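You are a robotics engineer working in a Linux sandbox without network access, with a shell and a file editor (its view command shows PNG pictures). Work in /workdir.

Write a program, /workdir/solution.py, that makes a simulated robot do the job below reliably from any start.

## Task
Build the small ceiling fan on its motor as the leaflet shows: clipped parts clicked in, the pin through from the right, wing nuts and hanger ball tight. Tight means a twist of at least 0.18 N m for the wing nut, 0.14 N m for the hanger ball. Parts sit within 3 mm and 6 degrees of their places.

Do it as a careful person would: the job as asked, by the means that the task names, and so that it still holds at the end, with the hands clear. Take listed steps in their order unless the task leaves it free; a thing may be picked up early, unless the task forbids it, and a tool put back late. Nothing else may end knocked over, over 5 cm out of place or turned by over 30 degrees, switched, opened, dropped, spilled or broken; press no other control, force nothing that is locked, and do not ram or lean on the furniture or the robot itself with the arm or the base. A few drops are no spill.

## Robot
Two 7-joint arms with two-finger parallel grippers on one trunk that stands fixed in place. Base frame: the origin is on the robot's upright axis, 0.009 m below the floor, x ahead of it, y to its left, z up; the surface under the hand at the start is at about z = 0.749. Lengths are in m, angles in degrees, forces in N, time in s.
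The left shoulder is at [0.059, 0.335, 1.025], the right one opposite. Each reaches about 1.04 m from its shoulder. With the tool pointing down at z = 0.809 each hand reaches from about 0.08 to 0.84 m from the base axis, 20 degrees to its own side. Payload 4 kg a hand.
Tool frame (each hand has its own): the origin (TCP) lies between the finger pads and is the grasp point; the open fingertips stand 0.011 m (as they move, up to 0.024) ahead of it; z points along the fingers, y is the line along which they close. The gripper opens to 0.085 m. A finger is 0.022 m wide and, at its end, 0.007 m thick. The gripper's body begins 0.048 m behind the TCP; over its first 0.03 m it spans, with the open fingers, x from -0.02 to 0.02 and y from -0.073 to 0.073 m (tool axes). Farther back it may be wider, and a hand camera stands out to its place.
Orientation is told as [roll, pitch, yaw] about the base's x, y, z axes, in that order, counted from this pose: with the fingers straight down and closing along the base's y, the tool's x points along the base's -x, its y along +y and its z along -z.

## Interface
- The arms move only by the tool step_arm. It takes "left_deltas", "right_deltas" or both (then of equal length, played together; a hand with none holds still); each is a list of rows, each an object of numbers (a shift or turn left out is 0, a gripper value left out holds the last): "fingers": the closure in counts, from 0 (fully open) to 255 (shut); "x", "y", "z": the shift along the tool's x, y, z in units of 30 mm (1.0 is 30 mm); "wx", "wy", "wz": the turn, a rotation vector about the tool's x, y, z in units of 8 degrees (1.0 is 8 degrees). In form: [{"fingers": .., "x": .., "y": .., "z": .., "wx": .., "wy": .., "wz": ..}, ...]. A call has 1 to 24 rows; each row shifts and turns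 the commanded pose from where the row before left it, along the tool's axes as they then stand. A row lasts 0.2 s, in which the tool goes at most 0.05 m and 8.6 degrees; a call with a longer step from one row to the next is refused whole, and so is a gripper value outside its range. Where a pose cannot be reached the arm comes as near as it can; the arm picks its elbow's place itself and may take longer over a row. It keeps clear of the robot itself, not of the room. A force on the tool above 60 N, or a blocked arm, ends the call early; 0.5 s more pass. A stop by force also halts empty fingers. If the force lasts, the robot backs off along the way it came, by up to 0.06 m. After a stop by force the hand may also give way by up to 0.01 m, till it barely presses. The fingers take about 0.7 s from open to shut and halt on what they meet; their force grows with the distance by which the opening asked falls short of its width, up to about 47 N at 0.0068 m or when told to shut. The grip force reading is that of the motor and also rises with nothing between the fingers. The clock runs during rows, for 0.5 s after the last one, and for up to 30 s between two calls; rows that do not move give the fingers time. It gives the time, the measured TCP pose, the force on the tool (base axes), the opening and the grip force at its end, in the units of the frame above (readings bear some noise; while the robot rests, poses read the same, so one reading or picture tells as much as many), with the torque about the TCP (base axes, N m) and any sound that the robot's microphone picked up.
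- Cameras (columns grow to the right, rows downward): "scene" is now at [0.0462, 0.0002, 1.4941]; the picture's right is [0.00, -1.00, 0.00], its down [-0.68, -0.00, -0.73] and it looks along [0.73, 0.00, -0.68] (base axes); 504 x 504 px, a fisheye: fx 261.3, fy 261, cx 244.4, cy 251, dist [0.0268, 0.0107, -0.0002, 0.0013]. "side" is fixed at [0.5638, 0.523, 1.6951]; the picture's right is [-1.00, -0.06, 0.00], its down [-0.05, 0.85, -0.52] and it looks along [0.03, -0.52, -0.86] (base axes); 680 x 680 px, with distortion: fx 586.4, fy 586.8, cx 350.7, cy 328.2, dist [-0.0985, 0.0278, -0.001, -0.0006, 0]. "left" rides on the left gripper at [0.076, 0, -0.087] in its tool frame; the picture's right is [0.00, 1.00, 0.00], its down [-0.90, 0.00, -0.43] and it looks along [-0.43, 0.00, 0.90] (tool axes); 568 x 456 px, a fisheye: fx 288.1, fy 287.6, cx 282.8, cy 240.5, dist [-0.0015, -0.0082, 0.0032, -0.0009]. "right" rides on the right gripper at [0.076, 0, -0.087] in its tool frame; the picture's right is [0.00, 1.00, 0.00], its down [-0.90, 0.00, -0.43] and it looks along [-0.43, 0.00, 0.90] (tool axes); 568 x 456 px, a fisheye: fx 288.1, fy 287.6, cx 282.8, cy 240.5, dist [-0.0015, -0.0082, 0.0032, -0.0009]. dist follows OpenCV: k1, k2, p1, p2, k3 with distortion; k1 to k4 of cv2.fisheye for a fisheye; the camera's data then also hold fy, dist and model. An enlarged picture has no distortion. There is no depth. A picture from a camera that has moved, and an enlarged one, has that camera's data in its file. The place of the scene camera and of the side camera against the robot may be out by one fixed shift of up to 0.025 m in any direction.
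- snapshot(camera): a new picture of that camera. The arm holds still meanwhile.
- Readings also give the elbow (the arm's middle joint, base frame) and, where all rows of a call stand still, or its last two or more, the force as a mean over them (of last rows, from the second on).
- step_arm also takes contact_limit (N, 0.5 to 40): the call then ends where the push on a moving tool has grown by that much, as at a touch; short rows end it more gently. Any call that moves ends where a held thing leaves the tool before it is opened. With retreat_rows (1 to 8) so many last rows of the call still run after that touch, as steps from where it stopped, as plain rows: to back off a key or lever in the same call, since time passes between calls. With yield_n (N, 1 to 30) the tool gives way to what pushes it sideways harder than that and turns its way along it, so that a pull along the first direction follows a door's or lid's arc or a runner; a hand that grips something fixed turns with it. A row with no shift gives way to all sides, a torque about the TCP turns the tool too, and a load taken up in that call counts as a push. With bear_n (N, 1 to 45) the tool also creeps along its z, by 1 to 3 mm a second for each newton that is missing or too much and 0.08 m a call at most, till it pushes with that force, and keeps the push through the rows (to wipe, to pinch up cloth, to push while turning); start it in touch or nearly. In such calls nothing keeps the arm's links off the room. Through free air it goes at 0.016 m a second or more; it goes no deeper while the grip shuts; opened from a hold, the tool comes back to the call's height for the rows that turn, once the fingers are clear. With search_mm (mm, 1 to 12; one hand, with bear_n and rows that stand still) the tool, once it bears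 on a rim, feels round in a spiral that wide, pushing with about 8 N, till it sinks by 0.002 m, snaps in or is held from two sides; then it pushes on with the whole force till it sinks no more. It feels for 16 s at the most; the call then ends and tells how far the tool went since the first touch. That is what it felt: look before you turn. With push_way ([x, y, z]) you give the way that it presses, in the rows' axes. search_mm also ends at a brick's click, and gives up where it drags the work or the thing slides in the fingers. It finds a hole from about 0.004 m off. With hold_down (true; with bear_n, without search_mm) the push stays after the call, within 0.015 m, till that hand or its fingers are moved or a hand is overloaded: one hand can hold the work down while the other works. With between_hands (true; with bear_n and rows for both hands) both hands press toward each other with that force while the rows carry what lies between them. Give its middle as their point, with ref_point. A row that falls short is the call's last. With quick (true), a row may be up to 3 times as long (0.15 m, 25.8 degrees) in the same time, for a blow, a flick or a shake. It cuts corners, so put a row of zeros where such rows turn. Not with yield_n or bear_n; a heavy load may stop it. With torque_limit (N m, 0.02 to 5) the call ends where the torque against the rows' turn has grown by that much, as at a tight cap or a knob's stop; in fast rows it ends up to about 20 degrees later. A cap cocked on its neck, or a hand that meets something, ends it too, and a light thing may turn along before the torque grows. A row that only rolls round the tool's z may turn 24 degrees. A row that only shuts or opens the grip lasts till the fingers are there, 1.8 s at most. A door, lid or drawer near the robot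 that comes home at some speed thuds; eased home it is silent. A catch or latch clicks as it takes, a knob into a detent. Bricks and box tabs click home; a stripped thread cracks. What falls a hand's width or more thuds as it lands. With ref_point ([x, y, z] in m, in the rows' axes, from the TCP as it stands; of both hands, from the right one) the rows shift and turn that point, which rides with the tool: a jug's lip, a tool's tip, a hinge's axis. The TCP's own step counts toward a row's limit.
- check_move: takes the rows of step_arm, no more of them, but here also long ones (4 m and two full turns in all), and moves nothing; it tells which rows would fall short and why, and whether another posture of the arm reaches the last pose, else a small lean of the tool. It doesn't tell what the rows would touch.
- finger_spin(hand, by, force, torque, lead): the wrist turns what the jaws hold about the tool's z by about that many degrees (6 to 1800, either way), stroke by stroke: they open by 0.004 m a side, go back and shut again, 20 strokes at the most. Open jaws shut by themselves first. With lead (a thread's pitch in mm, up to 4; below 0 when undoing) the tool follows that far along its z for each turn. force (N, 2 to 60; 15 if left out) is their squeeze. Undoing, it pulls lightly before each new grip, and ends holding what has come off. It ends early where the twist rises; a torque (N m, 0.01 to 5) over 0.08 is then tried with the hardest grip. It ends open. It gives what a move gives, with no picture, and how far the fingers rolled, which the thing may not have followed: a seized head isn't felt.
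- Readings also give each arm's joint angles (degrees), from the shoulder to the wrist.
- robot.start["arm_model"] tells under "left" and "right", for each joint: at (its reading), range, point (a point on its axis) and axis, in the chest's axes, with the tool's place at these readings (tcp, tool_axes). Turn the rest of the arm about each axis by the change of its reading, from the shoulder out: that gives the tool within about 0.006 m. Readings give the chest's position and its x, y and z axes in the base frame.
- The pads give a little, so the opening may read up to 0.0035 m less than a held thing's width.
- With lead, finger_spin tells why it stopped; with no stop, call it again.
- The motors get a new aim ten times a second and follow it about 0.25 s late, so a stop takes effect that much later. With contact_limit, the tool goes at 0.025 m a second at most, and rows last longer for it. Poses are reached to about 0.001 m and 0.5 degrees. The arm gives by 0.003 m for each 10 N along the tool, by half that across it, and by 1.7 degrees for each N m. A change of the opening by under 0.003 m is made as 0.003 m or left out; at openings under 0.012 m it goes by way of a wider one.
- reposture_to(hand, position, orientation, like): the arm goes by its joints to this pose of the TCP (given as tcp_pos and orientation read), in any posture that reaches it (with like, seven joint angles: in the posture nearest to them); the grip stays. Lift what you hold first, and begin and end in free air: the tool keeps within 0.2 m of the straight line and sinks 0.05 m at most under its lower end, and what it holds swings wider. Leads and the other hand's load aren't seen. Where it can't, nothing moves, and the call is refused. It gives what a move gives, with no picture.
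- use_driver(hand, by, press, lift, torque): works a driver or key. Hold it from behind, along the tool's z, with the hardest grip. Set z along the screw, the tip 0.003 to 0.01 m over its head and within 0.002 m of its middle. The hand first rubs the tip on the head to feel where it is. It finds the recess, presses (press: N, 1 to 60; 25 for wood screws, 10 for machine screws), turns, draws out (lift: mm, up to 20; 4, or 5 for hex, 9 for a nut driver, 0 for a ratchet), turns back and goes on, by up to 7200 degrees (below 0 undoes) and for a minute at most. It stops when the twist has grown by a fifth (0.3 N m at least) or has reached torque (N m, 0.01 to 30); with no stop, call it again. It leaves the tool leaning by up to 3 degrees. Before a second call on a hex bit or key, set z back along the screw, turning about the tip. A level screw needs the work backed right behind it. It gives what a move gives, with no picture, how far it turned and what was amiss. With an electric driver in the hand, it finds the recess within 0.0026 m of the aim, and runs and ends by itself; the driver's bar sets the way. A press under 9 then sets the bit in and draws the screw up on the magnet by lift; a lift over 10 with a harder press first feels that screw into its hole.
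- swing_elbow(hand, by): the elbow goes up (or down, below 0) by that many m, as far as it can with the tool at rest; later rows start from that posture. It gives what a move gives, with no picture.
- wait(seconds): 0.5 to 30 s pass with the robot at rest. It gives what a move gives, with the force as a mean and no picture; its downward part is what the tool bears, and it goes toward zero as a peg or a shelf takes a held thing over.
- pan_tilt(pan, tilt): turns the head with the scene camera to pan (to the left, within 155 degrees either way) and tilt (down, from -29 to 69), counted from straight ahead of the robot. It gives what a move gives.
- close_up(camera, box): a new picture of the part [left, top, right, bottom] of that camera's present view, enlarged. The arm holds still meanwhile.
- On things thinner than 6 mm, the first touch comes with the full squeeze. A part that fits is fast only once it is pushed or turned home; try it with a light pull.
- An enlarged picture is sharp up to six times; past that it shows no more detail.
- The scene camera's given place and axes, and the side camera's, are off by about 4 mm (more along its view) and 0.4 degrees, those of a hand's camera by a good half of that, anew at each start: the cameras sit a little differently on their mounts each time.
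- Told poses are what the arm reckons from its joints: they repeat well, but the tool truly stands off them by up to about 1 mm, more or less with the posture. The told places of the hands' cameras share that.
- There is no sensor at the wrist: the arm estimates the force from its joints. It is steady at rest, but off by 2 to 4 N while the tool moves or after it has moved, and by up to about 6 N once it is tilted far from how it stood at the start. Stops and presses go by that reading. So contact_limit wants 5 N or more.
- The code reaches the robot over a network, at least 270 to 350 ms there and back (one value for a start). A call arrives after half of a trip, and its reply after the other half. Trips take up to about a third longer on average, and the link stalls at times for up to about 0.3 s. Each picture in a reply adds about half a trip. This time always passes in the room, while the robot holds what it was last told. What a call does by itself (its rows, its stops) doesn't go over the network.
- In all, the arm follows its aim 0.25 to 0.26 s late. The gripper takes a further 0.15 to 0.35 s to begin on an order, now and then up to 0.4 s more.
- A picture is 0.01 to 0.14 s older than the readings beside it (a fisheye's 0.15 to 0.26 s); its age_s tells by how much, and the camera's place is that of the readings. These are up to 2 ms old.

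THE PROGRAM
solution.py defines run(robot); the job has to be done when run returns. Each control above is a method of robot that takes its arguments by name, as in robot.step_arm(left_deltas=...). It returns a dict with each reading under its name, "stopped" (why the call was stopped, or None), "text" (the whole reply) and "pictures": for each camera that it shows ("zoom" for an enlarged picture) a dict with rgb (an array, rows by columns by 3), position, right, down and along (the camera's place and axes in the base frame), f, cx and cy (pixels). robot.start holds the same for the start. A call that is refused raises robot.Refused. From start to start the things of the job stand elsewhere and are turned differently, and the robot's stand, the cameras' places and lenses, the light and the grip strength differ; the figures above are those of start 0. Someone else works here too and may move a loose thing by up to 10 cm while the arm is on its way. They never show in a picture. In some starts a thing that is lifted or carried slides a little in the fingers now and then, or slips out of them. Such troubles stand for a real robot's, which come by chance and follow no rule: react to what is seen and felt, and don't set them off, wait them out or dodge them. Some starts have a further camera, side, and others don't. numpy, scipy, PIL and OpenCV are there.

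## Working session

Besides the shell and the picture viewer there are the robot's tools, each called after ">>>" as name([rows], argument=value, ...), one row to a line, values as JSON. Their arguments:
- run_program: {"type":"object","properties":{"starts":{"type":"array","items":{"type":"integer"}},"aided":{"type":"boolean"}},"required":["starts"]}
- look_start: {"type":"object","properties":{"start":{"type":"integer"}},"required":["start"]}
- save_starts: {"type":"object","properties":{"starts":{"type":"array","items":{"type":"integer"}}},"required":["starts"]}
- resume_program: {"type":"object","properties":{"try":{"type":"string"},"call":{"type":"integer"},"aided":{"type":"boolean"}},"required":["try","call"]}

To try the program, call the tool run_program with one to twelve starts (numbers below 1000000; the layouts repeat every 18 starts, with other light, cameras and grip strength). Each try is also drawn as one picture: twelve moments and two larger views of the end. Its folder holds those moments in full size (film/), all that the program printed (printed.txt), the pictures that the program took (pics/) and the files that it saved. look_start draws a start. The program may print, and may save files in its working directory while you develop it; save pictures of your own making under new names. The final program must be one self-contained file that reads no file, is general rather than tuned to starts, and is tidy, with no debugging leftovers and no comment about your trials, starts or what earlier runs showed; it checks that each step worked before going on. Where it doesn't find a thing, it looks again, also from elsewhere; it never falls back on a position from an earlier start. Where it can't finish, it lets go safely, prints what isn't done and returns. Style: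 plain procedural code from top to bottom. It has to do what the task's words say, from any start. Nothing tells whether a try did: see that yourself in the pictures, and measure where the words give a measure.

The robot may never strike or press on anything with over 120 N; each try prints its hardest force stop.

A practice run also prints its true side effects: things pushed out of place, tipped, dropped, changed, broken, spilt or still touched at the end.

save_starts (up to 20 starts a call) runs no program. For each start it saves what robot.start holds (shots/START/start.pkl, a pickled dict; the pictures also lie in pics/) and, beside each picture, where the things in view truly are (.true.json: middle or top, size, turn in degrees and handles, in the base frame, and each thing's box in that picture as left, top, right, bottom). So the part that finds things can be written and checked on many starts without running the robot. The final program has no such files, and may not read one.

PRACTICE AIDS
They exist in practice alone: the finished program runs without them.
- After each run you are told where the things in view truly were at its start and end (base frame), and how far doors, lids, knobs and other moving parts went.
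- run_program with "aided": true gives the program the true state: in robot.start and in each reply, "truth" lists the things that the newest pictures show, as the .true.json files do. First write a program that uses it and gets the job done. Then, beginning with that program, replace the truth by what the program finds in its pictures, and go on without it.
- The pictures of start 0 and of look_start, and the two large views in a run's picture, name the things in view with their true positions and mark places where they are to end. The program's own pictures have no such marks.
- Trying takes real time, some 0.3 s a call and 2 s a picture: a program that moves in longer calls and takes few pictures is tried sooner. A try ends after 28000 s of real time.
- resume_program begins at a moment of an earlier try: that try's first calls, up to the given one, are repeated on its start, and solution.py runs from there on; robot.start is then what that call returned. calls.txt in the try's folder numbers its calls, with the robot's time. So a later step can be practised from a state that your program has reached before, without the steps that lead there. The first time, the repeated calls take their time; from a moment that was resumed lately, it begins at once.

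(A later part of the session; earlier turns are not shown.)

```bash
cd /workdir && ls && wc -l dev/p*.py && cat dev/build.sh
```

```text
K
L
P
Q
S
__pycache__
bak
dev
my
pics
runs
shots
solution.py
start0
  247 dev/p1_core.py
   90 dev/p2_shapes.py
  179 dev/p3_models.py
  140 dev/p4_fit.py
  248 dev/p5_see.py
  335 dev/p6_move.py
  299 dev/p7_plan.py
  452 dev/p8_act.py
 1990 total
#!/bin/bash
cd /workdir/dev; cat p[0-9]*.py "$@" > ../solution.py; python3 -m py_compile ../solution.py
```

```bash
cd /workdir && X=" load \| shut \| let go\|sway\|confirm\|rolled\|feel \|drag options\|short" W=130 ./Q 036 3 1859 3010 | grep -i "canopy\|cover" | head -80
```

```text
2340 inspect yoke cover False 0.97 0.49 [0.57 -0.28 -0.44] low -0.33 tilt 0.05
2354 pick yoke cover right lean 30.00 support 0.60 shift [-0.37 0. -0.01]
2362 TESTDROP yoke cover 7 16 [-29.49 -124.77 232.35]
2362 FAILED advance (yoke cover) test drop
2428 stock 0 False ((yoke cover 0.75)) MISSING ()
2436 inspect yoke cover False 0.59 0.53 [-7.62 -1.47 -2.27] low -0.78 tilt 138.21
2442 pick yoke cover right lean 1.79 support 0.55 shift [-0.16 -0.16 -0.12]
2466 pick yoke cover right lean 47.96 support 0.54 shift [0.17 0.05 0.43]
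2484 err!!! left yoke cover [-2.6 -13.99 15.69] tilt 23/0
2497 inspect yoke cover False 0.89 0.41 [3.08 14.76 -17.03] low -0.93 tilt 0.30
2506 inspect yoke cover False 0.92 0.44 [0.43 -0.11 -0.89] low -0.81 tilt 0.19
2521 pick yoke cover left lean 30.00 support 0.55 shift [-0.88 -0.11 0.05]
2551 inspect yoke cover True 0.23 0.27 [-0.23 0.46 0.74] low 53.66 tilt 0.04
2552 FITTED yoke cover [-1.07 -0.57 0.69] 0.04 failures 1
2564 inspect canopy False 1.10 0.60 [0.04 -0.17 -0.42] low 0.26 tilt 0.21
2578 pick canopy right lean 14.82 support 0.54 shift [0.06 -0.52 -0.04]
2587 TESTDROP canopy 12 20 [-4.16 -155.77 209.64]
2587 FAILED advance (canopy) test drop
2653 stock 0 False ((canopy 0.54)) MISSING ()
2661 inspect canopy False 0.44 0.59 [-2.39 -5.62 -4.35] low -0.52 tilt 179.89
2670 FAILED advance (canopy) the canopy had to be drawn out first
2679 inspect canopy False -0.03 0.56 [0.87 37.98 -0.22] low -0.18 tilt 179.94
2688 inspect canopy False 1.06 0.60 [-0.37 0.25 -0.11] low -0.13 tilt 179.92
2698 FAILED advance (canopy) the canopy had to be drawn out first
2707 inspect canopy False 0.16 0.54 [-6.98 42.42 0.49] low 0.30 tilt 179.69
2716 inspect canopy False 1.06 0.58 [-0.23 0.09 -0.74] low -0.29 tilt 179.87
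2725 FAILED advance (canopy) the canopy had to be drawn out first
2792 stock 0 False ((canopy 0.73)) MISSING ()
2800 inspect canopy False 0.38 0.56 [8.32 -16.23 -5.01] low -0.46 tilt 179.80
2809 inspect canopy False 1.01 0.53 [-0.04 0.12 -0.67] low -0.86 tilt 179.57
2819 FAILED advance (canopy) the canopy had to be drawn out first
2828 inspect canopy False -0.15 0.60 [0.59 51.52 -0.53] low -0.23 tilt 179.93
2837 inspect canopy False 1.00 0.53 [0.25 0.06 0.08] low -0.08 tilt 179.74
2846 FAILED advance (canopy) the canopy had to be drawn out first
2855 inspect canopy False 1.07 0.59 [0.01 0.97 0.01] low 0.11 tilt 179.86
2865 FAILED advance (canopy) the canopy had to be drawn out first
2874 inspect canopy False 0.48 0.53 [-7.48 -4.52 -0.34] low -0.40 tilt 179.66
2884 FAILED advance (canopy) the canopy had to be drawn out first
2960 inspect canopy False 0.38 0.61 [4.21 -17.74 -1.34] low 0.30 tilt 179.94
2969 inspect canopy False 1.08 0.60 [-0.01 0.1 -0.36] low -0.29 tilt 179.66
2978 FAILED advance (canopy) the canopy had to be drawn out first
2987 inspect canopy False 0.22 0.59 [-4.56 24.93 -0.2 ] low 0.00 tilt 179.91
2996 inspect canopy False 1.04 0.57 [0.06 0.17 -0.06] low -0.01 tilt 179.96
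3006 FAILED advance (canopy) the canopy had to be drawn out first
```

```bash
cd /workdir && cat dev/p1_core.py dev/p2_shapes.py dev/p3_models.py
```

```text
"""Builds the small ceiling fan in the order of its leaflet.

Lengths are in mm and angles in degrees. A pose is a 4 x 4 matrix in the base frame.
"""
import warnings

import cv2
import numpy as np
from scipy import ndimage
from scipy.spatial import KDTree
from scipy.spatial.transform import Rotation

X, Y, Z = np.eye(3)
HANDS = ("right", "left")
STATE = {}


class Failed(Exception):
    """A step did not work out; it may be tried again."""


# ---------------------------------------------------------------- poses

def second(pair):
    return pair[1]


def unit(v):
    return v / np.maximum(np.linalg.norm(v, axis=-1, keepdims=True), 1e-12)


def wrap(angle):
    return (angle + 180.0) % 360.0 - 180.0


def heading(v):
    return np.degrees(np.arctan2(v[..., 1], v[..., 0]))


def between(a, b):
    return np.degrees(np.arccos(np.clip(np.sum(unit(a) * unit(b), -1), -1, 1)))


def shift(x=0.0, y=0.0, z=0.0):
    pose = np.eye(4)
    pose[:3, 3] = x, y, z
    return pose


def turn(vector):
    pose = np.eye(4)
    pose[:3, :3] = cv2.Rodrigues(np.radians(np.asarray(vector, float)))[0]
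    return pose


def about(point, rotation):
    return shift(*point) @ turn(rotation) @ shift(*-point)


def turn_of(pose):
    return Rotation.from_matrix(pose[:3, :3]).as_rotvec(degrees=True)


def inverse(pose):
    return np.linalg.inv(pose)


def moved(pose, points):
    return np.asarray(points, float) @ pose[:3, :3].T + pose[:3, 3]


def swing(a, b):
    """The shortest turn that takes direction a to direction b."""
    axis = np.cross(a, b)
    return unit(axis if np.linalg.norm(axis) > 1e-9 else np.cross(a, [0.6, 0.64, 0.48])) * between(a, b)


def gap(a, b):
    return np.linalg.norm(a[:3, 3] - b[:3, 3]), np.linalg.norm(turn_of(inverse(a) @ b))


# ---------------------------------------------------------------- the arms

DOWN = np.diag([-1.0, 1.0, -1.0, 1.0])
UPPER_ARM, FOREARM, HAND = 421.0, 314.3, 309.5


def call(name, **arguments):
    reply = getattr(STATE["robot"], name)(**arguments)
    if "left_tcp_pos" in reply:
        STATE["reading"] = reply
    STATE["heard"] += reply.get("heard", "")
    return reply


def read(hand, name):
    return np.array(STATE["reading"][f"{hand}_{name}"], float)


def other(hand):
    return "left" if hand == "right" else "right"


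def tool(hand):
    pose = shift(*1000 * read(hand, "tcp_pos"))
    pose[:3, :3] = Rotation.from_euler("xyz", read(hand, "orientation"), degrees=True).as_matrix()
    return pose @ DOWN


def opening(hand):
    return 1000 * float(read(hand, "grip_width"))


def fingertip(width):
    """How far the fingertips stand ahead of the TCP at this opening."""
    return np.sqrt(57.15 ** 2 - (width / 2 - 5.5) ** 2) - 32.9


def shoulder(hand):
    start = STATE["start"]
    point = np.array(start["arm_model"][hand]["point"][1]) @ np.array(start["chest axes"])
    return 1000 * (point + start["chest position"])


def posture(hand, poses):
    """With the elbow up: the arm's stretch, the wrist's three angles and the elbow's place."""
    along, across = poses[..., :3, 2], poses[..., :3, 1]
    wrist = poses[..., :3, 3] - HAND * along - shoulder(hand)
    stretch = np.linalg.norm(wrist, axis=-1)
    hinge = unit(np.cross(Z, wrist))
    cosine = np.clip((UPPER_ARM ** 2 + stretch ** 2 - FOREARM ** 2) / (2 * UPPER_ARM * stretch), -1, 1)[..., None]
    elbow = UPPER_ARM * (cosine * unit(wrist) + np.sqrt(1 - cosine ** 2) * np.cross(unit(wrist), hinge))
    forearm = unit(wrist - elbow)
    bend_axis = unit(np.cross(forearm, along))

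    def about(a, b, axis):
        return np.degrees(np.arctan2(np.sum(np.cross(a, b) * axis, -1), np.sum(a * b, -1)))

    return (stretch, about(hinge, bend_axis, forearm), between(forearm, along),
            about(bend_axis, -across, -along), elbow + shoulder(hand))


def strain(hand, poses):
    """0 for an easy pose, more near the joints' ends or across the trunk, infinite out of reach."""
    stretch, roll, bend, twist, elbow = posture(hand, poses)
    inward = heading(elbow - shoulder(hand)) * (1 if hand == "right" else -1)
    shares = np.array([(stretch - 690) / 40, (340 - stretch) / 60, (bend - 98) / 15, (45 - bend) / 27,
                       (abs(roll) - 85) / 70, (abs(twist) - 135) / 33, (inward - 38) / 16])
    return np.where(shares.max(0) > 1, np.inf, np.tensordot([3, 3, 3, 3, 25, 3, 3], np.maximum(shares, 0) ** 2, 1))


def line(start, goal, pace=45.0):
    """Poses on the straight way to the goal, no more than one row apart."""
    distance, angle = gap(start, goal)
    count = int(max(distance / pace, angle / 8.3)) + 1
    return [shift(*(goal - start)[:3, 3] * t) @ start @ turn(turn_of(inverse(start) @ goal) * t)
            for t in np.arange(1, count + 1) / count]


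def to_polar(hand, pose, twist):
    """A pose as the wrist's bearing and range from the shoulder, the height, two leans and the roll."""
    wrist = moved(pose, -HAND * Z) - shoulder(hand)
    local = turn(-Z * heading(wrist)) @ pose
    lean = swing(-Z, local[:3, 2])
    roll = heading((turn(-lean) @ local)[:3, 0])
    return np.array([heading(wrist), np.hypot(*wrist[:2]), pose[2, 3], *lean[:2], twist + wrap(roll - twist)])


def from_polar(hand, values):
    """The reverse, drawn in toward the shoulder where the arm would be too short."""
    bearing, span, height, lean_x, lean_y, roll = values
    pose = turn([lean_x, lean_y, 0]) @ turn(Z * (roll + 180)) @ DOWN
    rise = height - HAND * pose[2, 2] - shoulder(hand)[2]
    wrist = shift(min(span, np.sqrt(732 ** 2 - rise ** 2)), 0, rise)
    return shift(*shoulder(hand)) @ turn(Z * bearing) @ wrist @ pose @ shift(0, 0, HAND)


def within_reach(hand, pose):
    return from_polar(hand, to_polar(hand, pose, 0))


def rows_along(start, path):
    rows = []
    for before, after in zip([start] + path[:-1], path):
        change = inverse(before) @ after
        values = [*change[:3, 3] / 30, *turn_of(change) / 8]
        rows.append(dict(zip(("x", "y", "z", "wx", "wy", "wz"), map(float, values))))
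    return rows


def step(hand, rows, **options):
    reply = call("step_arm", **{f"{hand}_deltas": rows}, **options)
    if STATE["load"] and "left the tool" in (reply["stopped"] or ""):
        raise Failed(f"the {STATE['load']['thing']['name']} has slipped out")
    return reply


def follow(hand, path, **options):
    rows = rows_along(tool(hand), path)
    for first in range(0, len(rows), 24):
        reply = step(hand, rows[first:first + 24], **options)
        if reply["stopped"]:
            break
    return reply


def path_through(hand, waypoints, pace):
    return [pose for start, end in zip([tool(hand), *waypoints], waypoints) for pose in line(start, end, pace)]


def sweep(hand, waypoints, pace=45.0):
    """Goes through free air by way of these poses."""
    if stopped := follow(hand, path_through(hand, waypoints, pace))["stopped"]:
        raise Failed(stopped)
    note("short", gap(tool(hand), waypoints[-1]), read(hand, "joint angles"), posture(hand, waypoints[-1])[:4]) if max(gap(tool(hand), waypoints[-1])) > 5 else None


def reach(hand, goal, tolerance=0.35):
    """Goes straight to a pose nearby and makes up for what the arm falls short."""
    for _ in range(3):
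        distance, angle = gap(tool(hand), goal)
        if distance > tolerance or angle > 2 * tolerance:
            sweep(hand, [goal], 15)
    if max(gap(tool(hand), goal)) > 2.5:
        raise Failed("the arm fell short")


def jaws(width):
    return {"fingers": float(np.interp(width, [0, 24.8, 52.1, 85.3], [255, 180, 100, 0]))}


def fingers(hand, width):
    return step(hand, [jaws(width)])


def reposture(hand, goal):
    """Goes to the pose by the joints, to end with the elbow up."""
    stretch, roll, bend, twist, elbow = posture(hand, goal)
    side = 1 if hand == "right" else -1
    upper = elbow - shoulder(hand)
    fold = between(upper, goal[:3, 3] - HAND * goal[:3, 2] - elbow)
    like = [side * heading(upper), between(Z, upper), 0, fold, -side * roll, bend, side * twist]
    with warnings.catch_warnings():
        warnings.simplefilter("ignore")
        angles = Rotation.from_matrix((goal @ DOWN)[:3, :3]).as_euler("xyz", degrees=True)
    return call("reposture_to", hand=hand, position=(goal[:3, 3] / 1000).tolist(),
                orientation=angles.tolist(), like=[float(v) for v in like])


# ---------------------------------------------------------------- shapes

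def loft(rings, caps=True):
    """The triangles, facing outward, of the solid through these rings of points."""
    rings = np.array(rings, float)
    if caps:
        rings = np.concatenate([rings[:1] * 0 + rings[0].mean(0), rings, rings[:1] * 0 + rings[-1].mean(0)])
    a, d = rings[:-1], rings[1:]
    b, c = np.roll(a, -1, 1), np.roll(d, -1, 1)
    faces = np.concatenate([np.stack([a, b, c], 2), np.stack([a, c, d], 2)]).reshape(-1, 3, 3)
    faces = faces[np.linalg.norm(np.cross(faces[:, 1] - faces[:, 0], faces[:, 2] - faces[:, 0]), axis=1) > 1e-6]
    return faces if np.linalg.det(faces).sum() > 0 else faces[:, ::-1]


def circle(radius, count=24):
    angles = np.arange(count) * 2 * np.pi / count
    return radius * np.c_[np.cos(angles), np.sin(angles)]


def oblong(length, width, radius=0.0, steps=3):
    angles = np.radians([90 * quarter + a for quarter in range(4)
                         for a in (np.linspace(0.01, 89.99, steps) if radius else [45])])
    ways = np.c_[np.cos(angles), np.sin(angles)]
    return np.sign(ways) * [length / 2 - radius, width / 2 - radius] + radius * ways


def level(outline, z):
    return np.c_[outline, np.full(len(outline), z)]


def prism(outline, low, high):
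    return loft([level(outline, low), level(outline, high)])


def box(x0, x1, y0, y1, z0, z1):
    return prism([(x0, y0), (x1, y0), (x1, y1), (x0, y1)], z0, z1)


def rounded_box(length, width, height, radius):
    return loft([level(oblong(length - 2 * inset, width - 2 * inset, radius - 0.9 * inset), z)
                 for inset, z in [(radius, -height / 2), (0.3 * radius, 0.3 * radius - height / 2),
                                  (0, radius - height / 2), (0, height / 2 - radius),
                                  (0.3 * radius, height / 2 - 0.3 * radius), (radius, height / 2)]])


def lathe(profile, count=24):
    """A solid of revolution from (radius, z) pairs; a profile that ends where it began leaves a hole."""
    return loft([level(circle(r, count), z) for r, z in profile], caps=profile[0] != profile[-1])


def cloud_on(faces, spacing):
    """Points all over the triangles, about this far apart."""
    points = []
    for face in faces:
        count = int(1.5 * np.linalg.norm(face - np.roll(face, 1, 0), axis=1).max() / spacing) + 1
        i, j = np.triu_indices(count + 1)
        points.append(np.c_[i, j - i, count - j] @ face / count)
    points = np.concatenate([faces.reshape(-1, 3), *points])
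    return points[np.unique(np.round(points / spacing) @ [1, 2e3, 4e6], return_index=True)[1]]


def shape(sharp=(), smooth=(), holes=(), spacing=1.0):
    """A model for fitting: its triangles, and points on its edges with the normals on either side.

    Smooth solids show only their outline. Holes are (x, z, radius, facing) circles on flat faces.
    """
    edges = []
    for number, faces in enumerate([*sharp, *smooth]):
        normals = unit(np.cross(faces[:, 1] - faces[:, 0], faces[:, 2] - faces[:, 0]))
        open_edges = {}
        for face, keys, normal in zip(faces, np.round(faces, 5).tolist(), normals):
            for i in range(3):
                twin = open_edges.pop((*keys[i - 1], *keys[i]), None)
                if twin is None:
                    open_edges[(*keys[i], *keys[i - 1])] = normal
                elif twin @ normal < 0.9999:
                    edges.append((face[i], face[i - 1], normal, twin, number < len(sharp) and twin @ normal < 0.85))
    for x, z, radius, facing in holes:
        rim = level(circle(radius, 20) + [x, 0], z)
        edges += [(a, b, facing * Z, facing * Z, True) for a, b in zip(rim, np.roll(rim, 1, 0))]
    starts, ends, left, right, crease = map(np.array, zip(*edges))
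    counts = np.maximum(np.round(np.linalg.norm(ends - starts, axis=1) / spacing), 1).astype(int)
    edge = np.repeat(np.arange(len(counts)), counts)
    share = np.concatenate([(np.arange(n) + 0.5) / n for n in counts])[:, None]
    faces = np.concatenate([*sharp, *smooth])
    return {"faces": faces, "cloud": cloud_on(faces, 1.6 * spacing), "ways": unit(ends - starts)[edge],
            "points": starts[edge] + share * (ends - starts)[edge],
            "left": left[edge], "right": right[edge], "crease": crease[edge]}


# ---------------------------------------------------------------- the motor, its jig and the parts

MOTOR_HEIGHT, STUD_HEIGHT, DOWEL_PITCH = 53.0, 20.8, 17.5
ARMS = [turn(Z * angle) @ shift(86) for angle in (45, -45, 135, -135)]
ROD_STAND = shift(-35, -245, 6)


def socket(x, length, width, height, wall):
    steps = [(0, 0), (0, height), (wall, height), (2 * wall, height - 0.7 * wall), (2 * wall, 0), (0, 0)]
    return loft([level(oblong(length - inset, width - inset) + [x, 0], z) for inset, z in steps], caps=False)


def motor_shape():
    """The origin is the middle of the motor's top, with the black clip toward +x."""
    pegs = [moved(arm @ shift(x), lathe([(2.5, 0.1), (2.5, height - 1.5), (1.5, height)], 12))
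            for arm in ARMS for x, height in ((-DOWEL_PITCH, 10.4), (0, STUD_HEIGHT), (DOWEL_PITCH, 10.4))]
    sockets = [socket(0, 27.2, 17.1, 32, 3.4), socket(-26, 16.8, 30.8, 6, 2), socket(26, 16.8, 30.8, 6, 2)]
    irons = [moved(arm @ shift(-10.2, 0, -3), rounded_box(74, 29.8, 6, 0.8)) for arm in ARMS]
    housing = lathe([(54.6, -18), (54.6, -2.2), (53.9, -0.7), (52.4, 0.05)], 48)
    return shape(sockets + pegs, irons + [housing], spacing=1.5)


def jig_shape():
    """The cradle and the racks that are bolted down round it; the origin is on the bench under the motor."""
    def post(x, y, radius, height):
        return prism(circle(radius, 8) + [x, y], 0, height)

    spoke = [box(-30, 114, -10, 10, 0, 4), post(57, 0, 4, 8), post(102, 0, 4.5, 52),
             post(-27, 19.4, 4, 50), post(-27, -19.4, 4, 50)]
    cradle = [moved(arm, solid) for arm in ARMS for solid in spoke] + [lathe([(66, 0), (66, 5), (56, 5), (56, 36)])]
    blade_rack = [box(-182, 142, 252, 277, 0, 4), box(-182, 142, 376, 397, 0, 4)]
    for x in (-155, -65, 25, 115):
        blade_rack += [box(x - 12, x + 12, 245, 285, 0, 16), post(x, 387, 5, 15)]
    blade_rack += [post(x, y, 4, 8) for x in (-110, 70) for y in (265, 387)]
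    clamp_rack = [box(103, 137, -430, -218, 0, 4), box(108, 114, -430, -218, 0, 14), box(126, 132, -430, -218, 0, 14)]
    rod_stand = [box(-60, -10, -361, -225, 0, 4), box(-49, -21, -254, -236, 0, 30), post(-35, -286, 4, 8),
                 box(-43, -27, -324, -306, 0, 22), box(-38, -32, -341, -335, 0, 12)]
    return shape(cradle + blade_rack + clamp_rack + rod_stand, spacing=2)


def three_holes(thickness):
    return [(x, z, 2.95 if x else 3.35, facing) for x in (-DOWEL_PITCH, 0, DOWEL_PITCH)
            for z, facing in ((0, -1), (thickness, 1))]


def blade_shape():
    stations = [(-26, 22, 0), (31.6, 22, 0), (53, 27.7, 4.5), (74, 31.8, 9), (105, 35.6, 9), (130, 36.9, 9),
                (143, 36.55, 9), (154, 32.3, 9), (161.6, 23.1, 9), (164.1, 11.3, 9)]
    rings = [moved(shift(x, 0, 2.45) @ turn(X * twist) @ turn(Y * 90), level(oblong(4.9, 2 * half), 0))
             for x, half, twist in stations]
    return shape([loft(rings)], holes=three_holes(4.9), spacing=1.5)


def nut_shape():
    wing = [(6.6, 3.4), (14.8, 6.7), (15.6, 15.2), (13.9, 17.3), (9.3, 17.3), (5.1, 8.6)]
    return shape([lathe([(2.85, 0), (6.7, 0), (6.4, 8.05), (2.85, 8.05), (2.85, 0)]),
                  *(loft([[(x, side * y, z) for y, z in wing] for x in (-1.8, 1.8)]) for side in (1, -1))])


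def block_shape(height, radius):
    return shape([moved(shift(0, 0, height / 2), rounded_box(12.2, 26, height, radius))])


def turned_shape(*profile):
    return shape([lathe([*profile, profile[0]], 36)], spacing=2)


def rod_shape():
    tube = [(10.3, 33.4), (10.3, 111.2), (5.7, 111.2), (5.7, 123.7), (4.7, 124.7)]
    bore = moved(shift(0, 0, 18.8) @ turn(X * 90), lathe([(3.3, -4.15), (3.3, 4.15)], 16))
    return shape([lathe(tube), box(-9.9, 9.9, -4.1, 4.1, 0, 33.4), bore], spacing=1.5)


def pin_shape():
    profile = [(5.5, -14), (6.3, -13.2), (6.3, -0.6), (5.7, 0), (2.6, 0), (2.6, 29), (1.8, 30)]
    return shape([moved(turn(Y * 90), lathe(profile))])


def grips(anchor, width, leans, depths, spins=(0,), cost=0.0, seats=True, corners=True):
    """Grips that close along the anchor's y, leaning about it, with the fingertips so deep past it.

    With corners, the anchor may also lie near a corner of the pads. Only grips that seat may fit the part.
    """
    return [{"pose": turn(Z * spin) @ anchor @ turn(Y * lean) @ turn(Z * flip) @ DOWN
             @ shift(side * (11 - depth), 0, depth - fingertip(width)),
             "width": width, "seats": seats, "cost": cost + 7 / depth + 0.3 * abs(side)}
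            for spin in spins for lean in leans for flip in (0, 180) for depth in depths
            for side in ((0, -1, 1) if corners else (0,))]


def part(model, colour, count, rests, holds, perch=0.0, layings=None):
    """Rests are the turns in which the part can lie, layings those in which it may be put down.

    Perch is how high above the bench it mostly lies.
    """
    corners = model["faces"].reshape(-1, 3)
    middle = (corners.min(0) + corners.max(0)) / 2

    def on_floor(turns):
        return [shift(0, 0, -moved(pose, corners - middle)[:, 2].min()) @ pose @ shift(*-middle) for pose in turns]

    return {"model": model, "colour": colour, "count": count, "perch": perch, "middle": middle,
            "radius": np.linalg.norm(corners - middle, axis=1).max(), "grips": holds,
            "rests": on_floor(rests), "layings": on_floor(layings or rests[:2])}


def span(limit, pitch=10):
    return range(-limit, limit + 1, pitch)


MOTOR, JIG = motor_shape(), jig_shape()
LEAFLET = shape([loft([[(0, y, 0), (220, y, 0), (150, y, 260)] for y in (-210, 210)])], spacing=6)
UPRIGHT, LYING, INVERTED, ON_END = turn(Y * 0), turn(Y * 90), turn(Y * 180), turn(X * 90)
BALL_GRIPS = grips(shift(0, 0, 18), 40, span(30), (8,), range(0, 180, 15), corners=False)
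PARTS = {
    "blade": part(
        blade_shape(), "wood", 4, [turn(X * -6)], perch=8,
        holds=[hold for x in (17, 0, -14) for hold in grips(shift(x, 0, 4.5), 44, span(50), (3, 4, 8), cost=(17 - x) / 40)]
        + grips(shift(128, 0, 4.5) @ turn(X * 9), 74, span(50), (3,), cost=4, seats=False)),
    "yoke cover": part(
        turned_shape((44.55, 0), (44.55, 30), (17.05, 44.2), (17.05, 55.3), (11.25, 55.3), (11.25, 42), (41.5, 28),
                     (41.5, 0)), "blue", 1, [UPRIGHT],
        grips(shift(0, 0, 52), 34, span(40), (5,), range(0, 180, 15), corners=False)
        + grips(shift(0, 0, 54.5), 34, range(-95, -54, 5), (6,), cost=2, seats=False, corners=False)
        + grips(shift(0, 43, 4), 4, range(120, 241, 20), (7,), range(0, 360, 45), cost=2, seats=False),
        layings=[turn(Y * tilt) for tilt in (0, 0, 24, 138)]),
    "canopy": part(
        turned_shape((11.6, 0), (22, 0), (43.9, 13.55), (48.05, 33.75), (45, 33.75), (41.6, 15.8), (21.7, 3),
                     (11.6, 3)), "blue", 1, [UPRIGHT],
        grips(shift(0, 45.8, 30) @ turn(X * -11), 4, span(20), (10,), range(0, 360, 15), corners=False)),
    "downrod": part(
        rod_shape(), "blue", 1, [LYING @ turn(Z * roll) for roll in (0, 90, 45, 135)],
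        grips(shift(0, 0, 98), 21, span(30), (14,), range(0, 180, 30), corners=False)
        + grips(shift(0, 0, 90), 21, (-55, -40, 40, 55), (6,), range(0, 180, 10), cost=1)
        + grips(shift(0, 0, 65), 21, range(60, 121, 15), (6,), range(0, 360, 10), seats=False, corners=False),
        layings=[LYING @ turn(Z * roll) for roll in range(0, 180, 10)]),
    "clamp": part(
        shape([prism(oblong(49.8, 22, 8, 5), 0, 6)], holes=three_holes(6)), "blue", 4, [UPRIGHT], perch=14,
        holds=[hold for spin, width in ((0, 22), (90, 50)) for depth, cost in ((4.5, 0), (3, 3))
               for hold in grips(shift(0, 0, 5.5), width, span(40, 5), (depth,), (spin,), cost + spin / 90)]),
    "hanger ball": part(
        turned_shape((6.35, 0), (11.9, 0), (17.4, 5), (20, 12.2), (20, 24), (6.35, 24)), "black", 1,
        [UPRIGHT, INVERTED, LYING], BALL_GRIPS
        + grips(shift(0, 0, 17), 40, range(45, 316, 15), (7,), range(0, 180, 15), cost=2, seats=False, corners=False),
        layings=[tilt @ turn(Z * spin) for tilt in (UPRIGHT, turn(Y * 85)) for spin in (0, 45, 90, 135)]),
    "capacitor": part(
        block_shape(21.9, 0.9), "black", 1, [LYING, UPRIGHT, ON_END],
        grips(shift(0, 0, 17), 26, span(130), (3, 8))),
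    "terminal block": part(
        block_shape(19.05, 1.2), "orange", 1, [LYING, UPRIGHT, ON_END],
        grips(shift(0, 0, 16), 26, span(130), (3, 8))),
    "pin": part(
        pin_shape(), "brass", 1, [UPRIGHT, turn(Y * -90)], grips(shift(-7), 12.6, span(60), (3.5, 5))
        + grips(shift(14), 5.2, span(40), (3.5,), cost=2, seats=False), layings=[UPRIGHT]),
    "wing nut": part(
        nut_shape(), "steel", 4, [UPRIGHT, turn(Y * 117), *(LYING @ turn(Z * roll) for roll in (0, -18, 18))],
        grips(shift(0, 0, 14), 31, span(170), (2, 3.5, 5.5, 9)), layings=[turn(Y * tilt) for tilt in (0, 0, 20, 117)]),
}


def gripper_boxes(width):
    """One half (y > 0) of the gripper in the tool frame, as rows of x0, x1, y0, y1, z0, z1."""
    pad, tip = width / 2, fingertip(width)
    return np.array([(-11, 11, pad, pad + 7.3, tip - 38, tip), (-9, 9, pad, pad + 12.5, tip - 38, tip - 6.5),
                     (-14, 14, pad, pad + 20, tip - 45, tip - 28), (-19.5, 19.5, pad, pad + 30, -50, tip - 38),
                     (-20, 20, 0, 64 + pad / 4.5, -80, -48), (-55, 20, 0, 19, -118, -80),
                     (-38, 38, 0, 64, -100, -78), (-40, 100, 0, 24, -118, -78), (-46, 82, 0, 46, -340, -100)])


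def gripper_solid(width):
    return np.concatenate([box(x0, x1, side * y0, side * y1, z0, z1)
                           for x0, x1, y0, y1, z0, z1 in gripper_boxes(width)[:5] for side in (1, -1)])


def gripper_points(width, count=2):
    return np.array([(x, side * y, z) for x0, x1, y0, y1, z0, z1 in gripper_boxes(width) for side in (1, -1)
                     for x in np.linspace(x0, x1, count) for y in (y0, y1) for z in np.linspace(z0, z1, count)])
```

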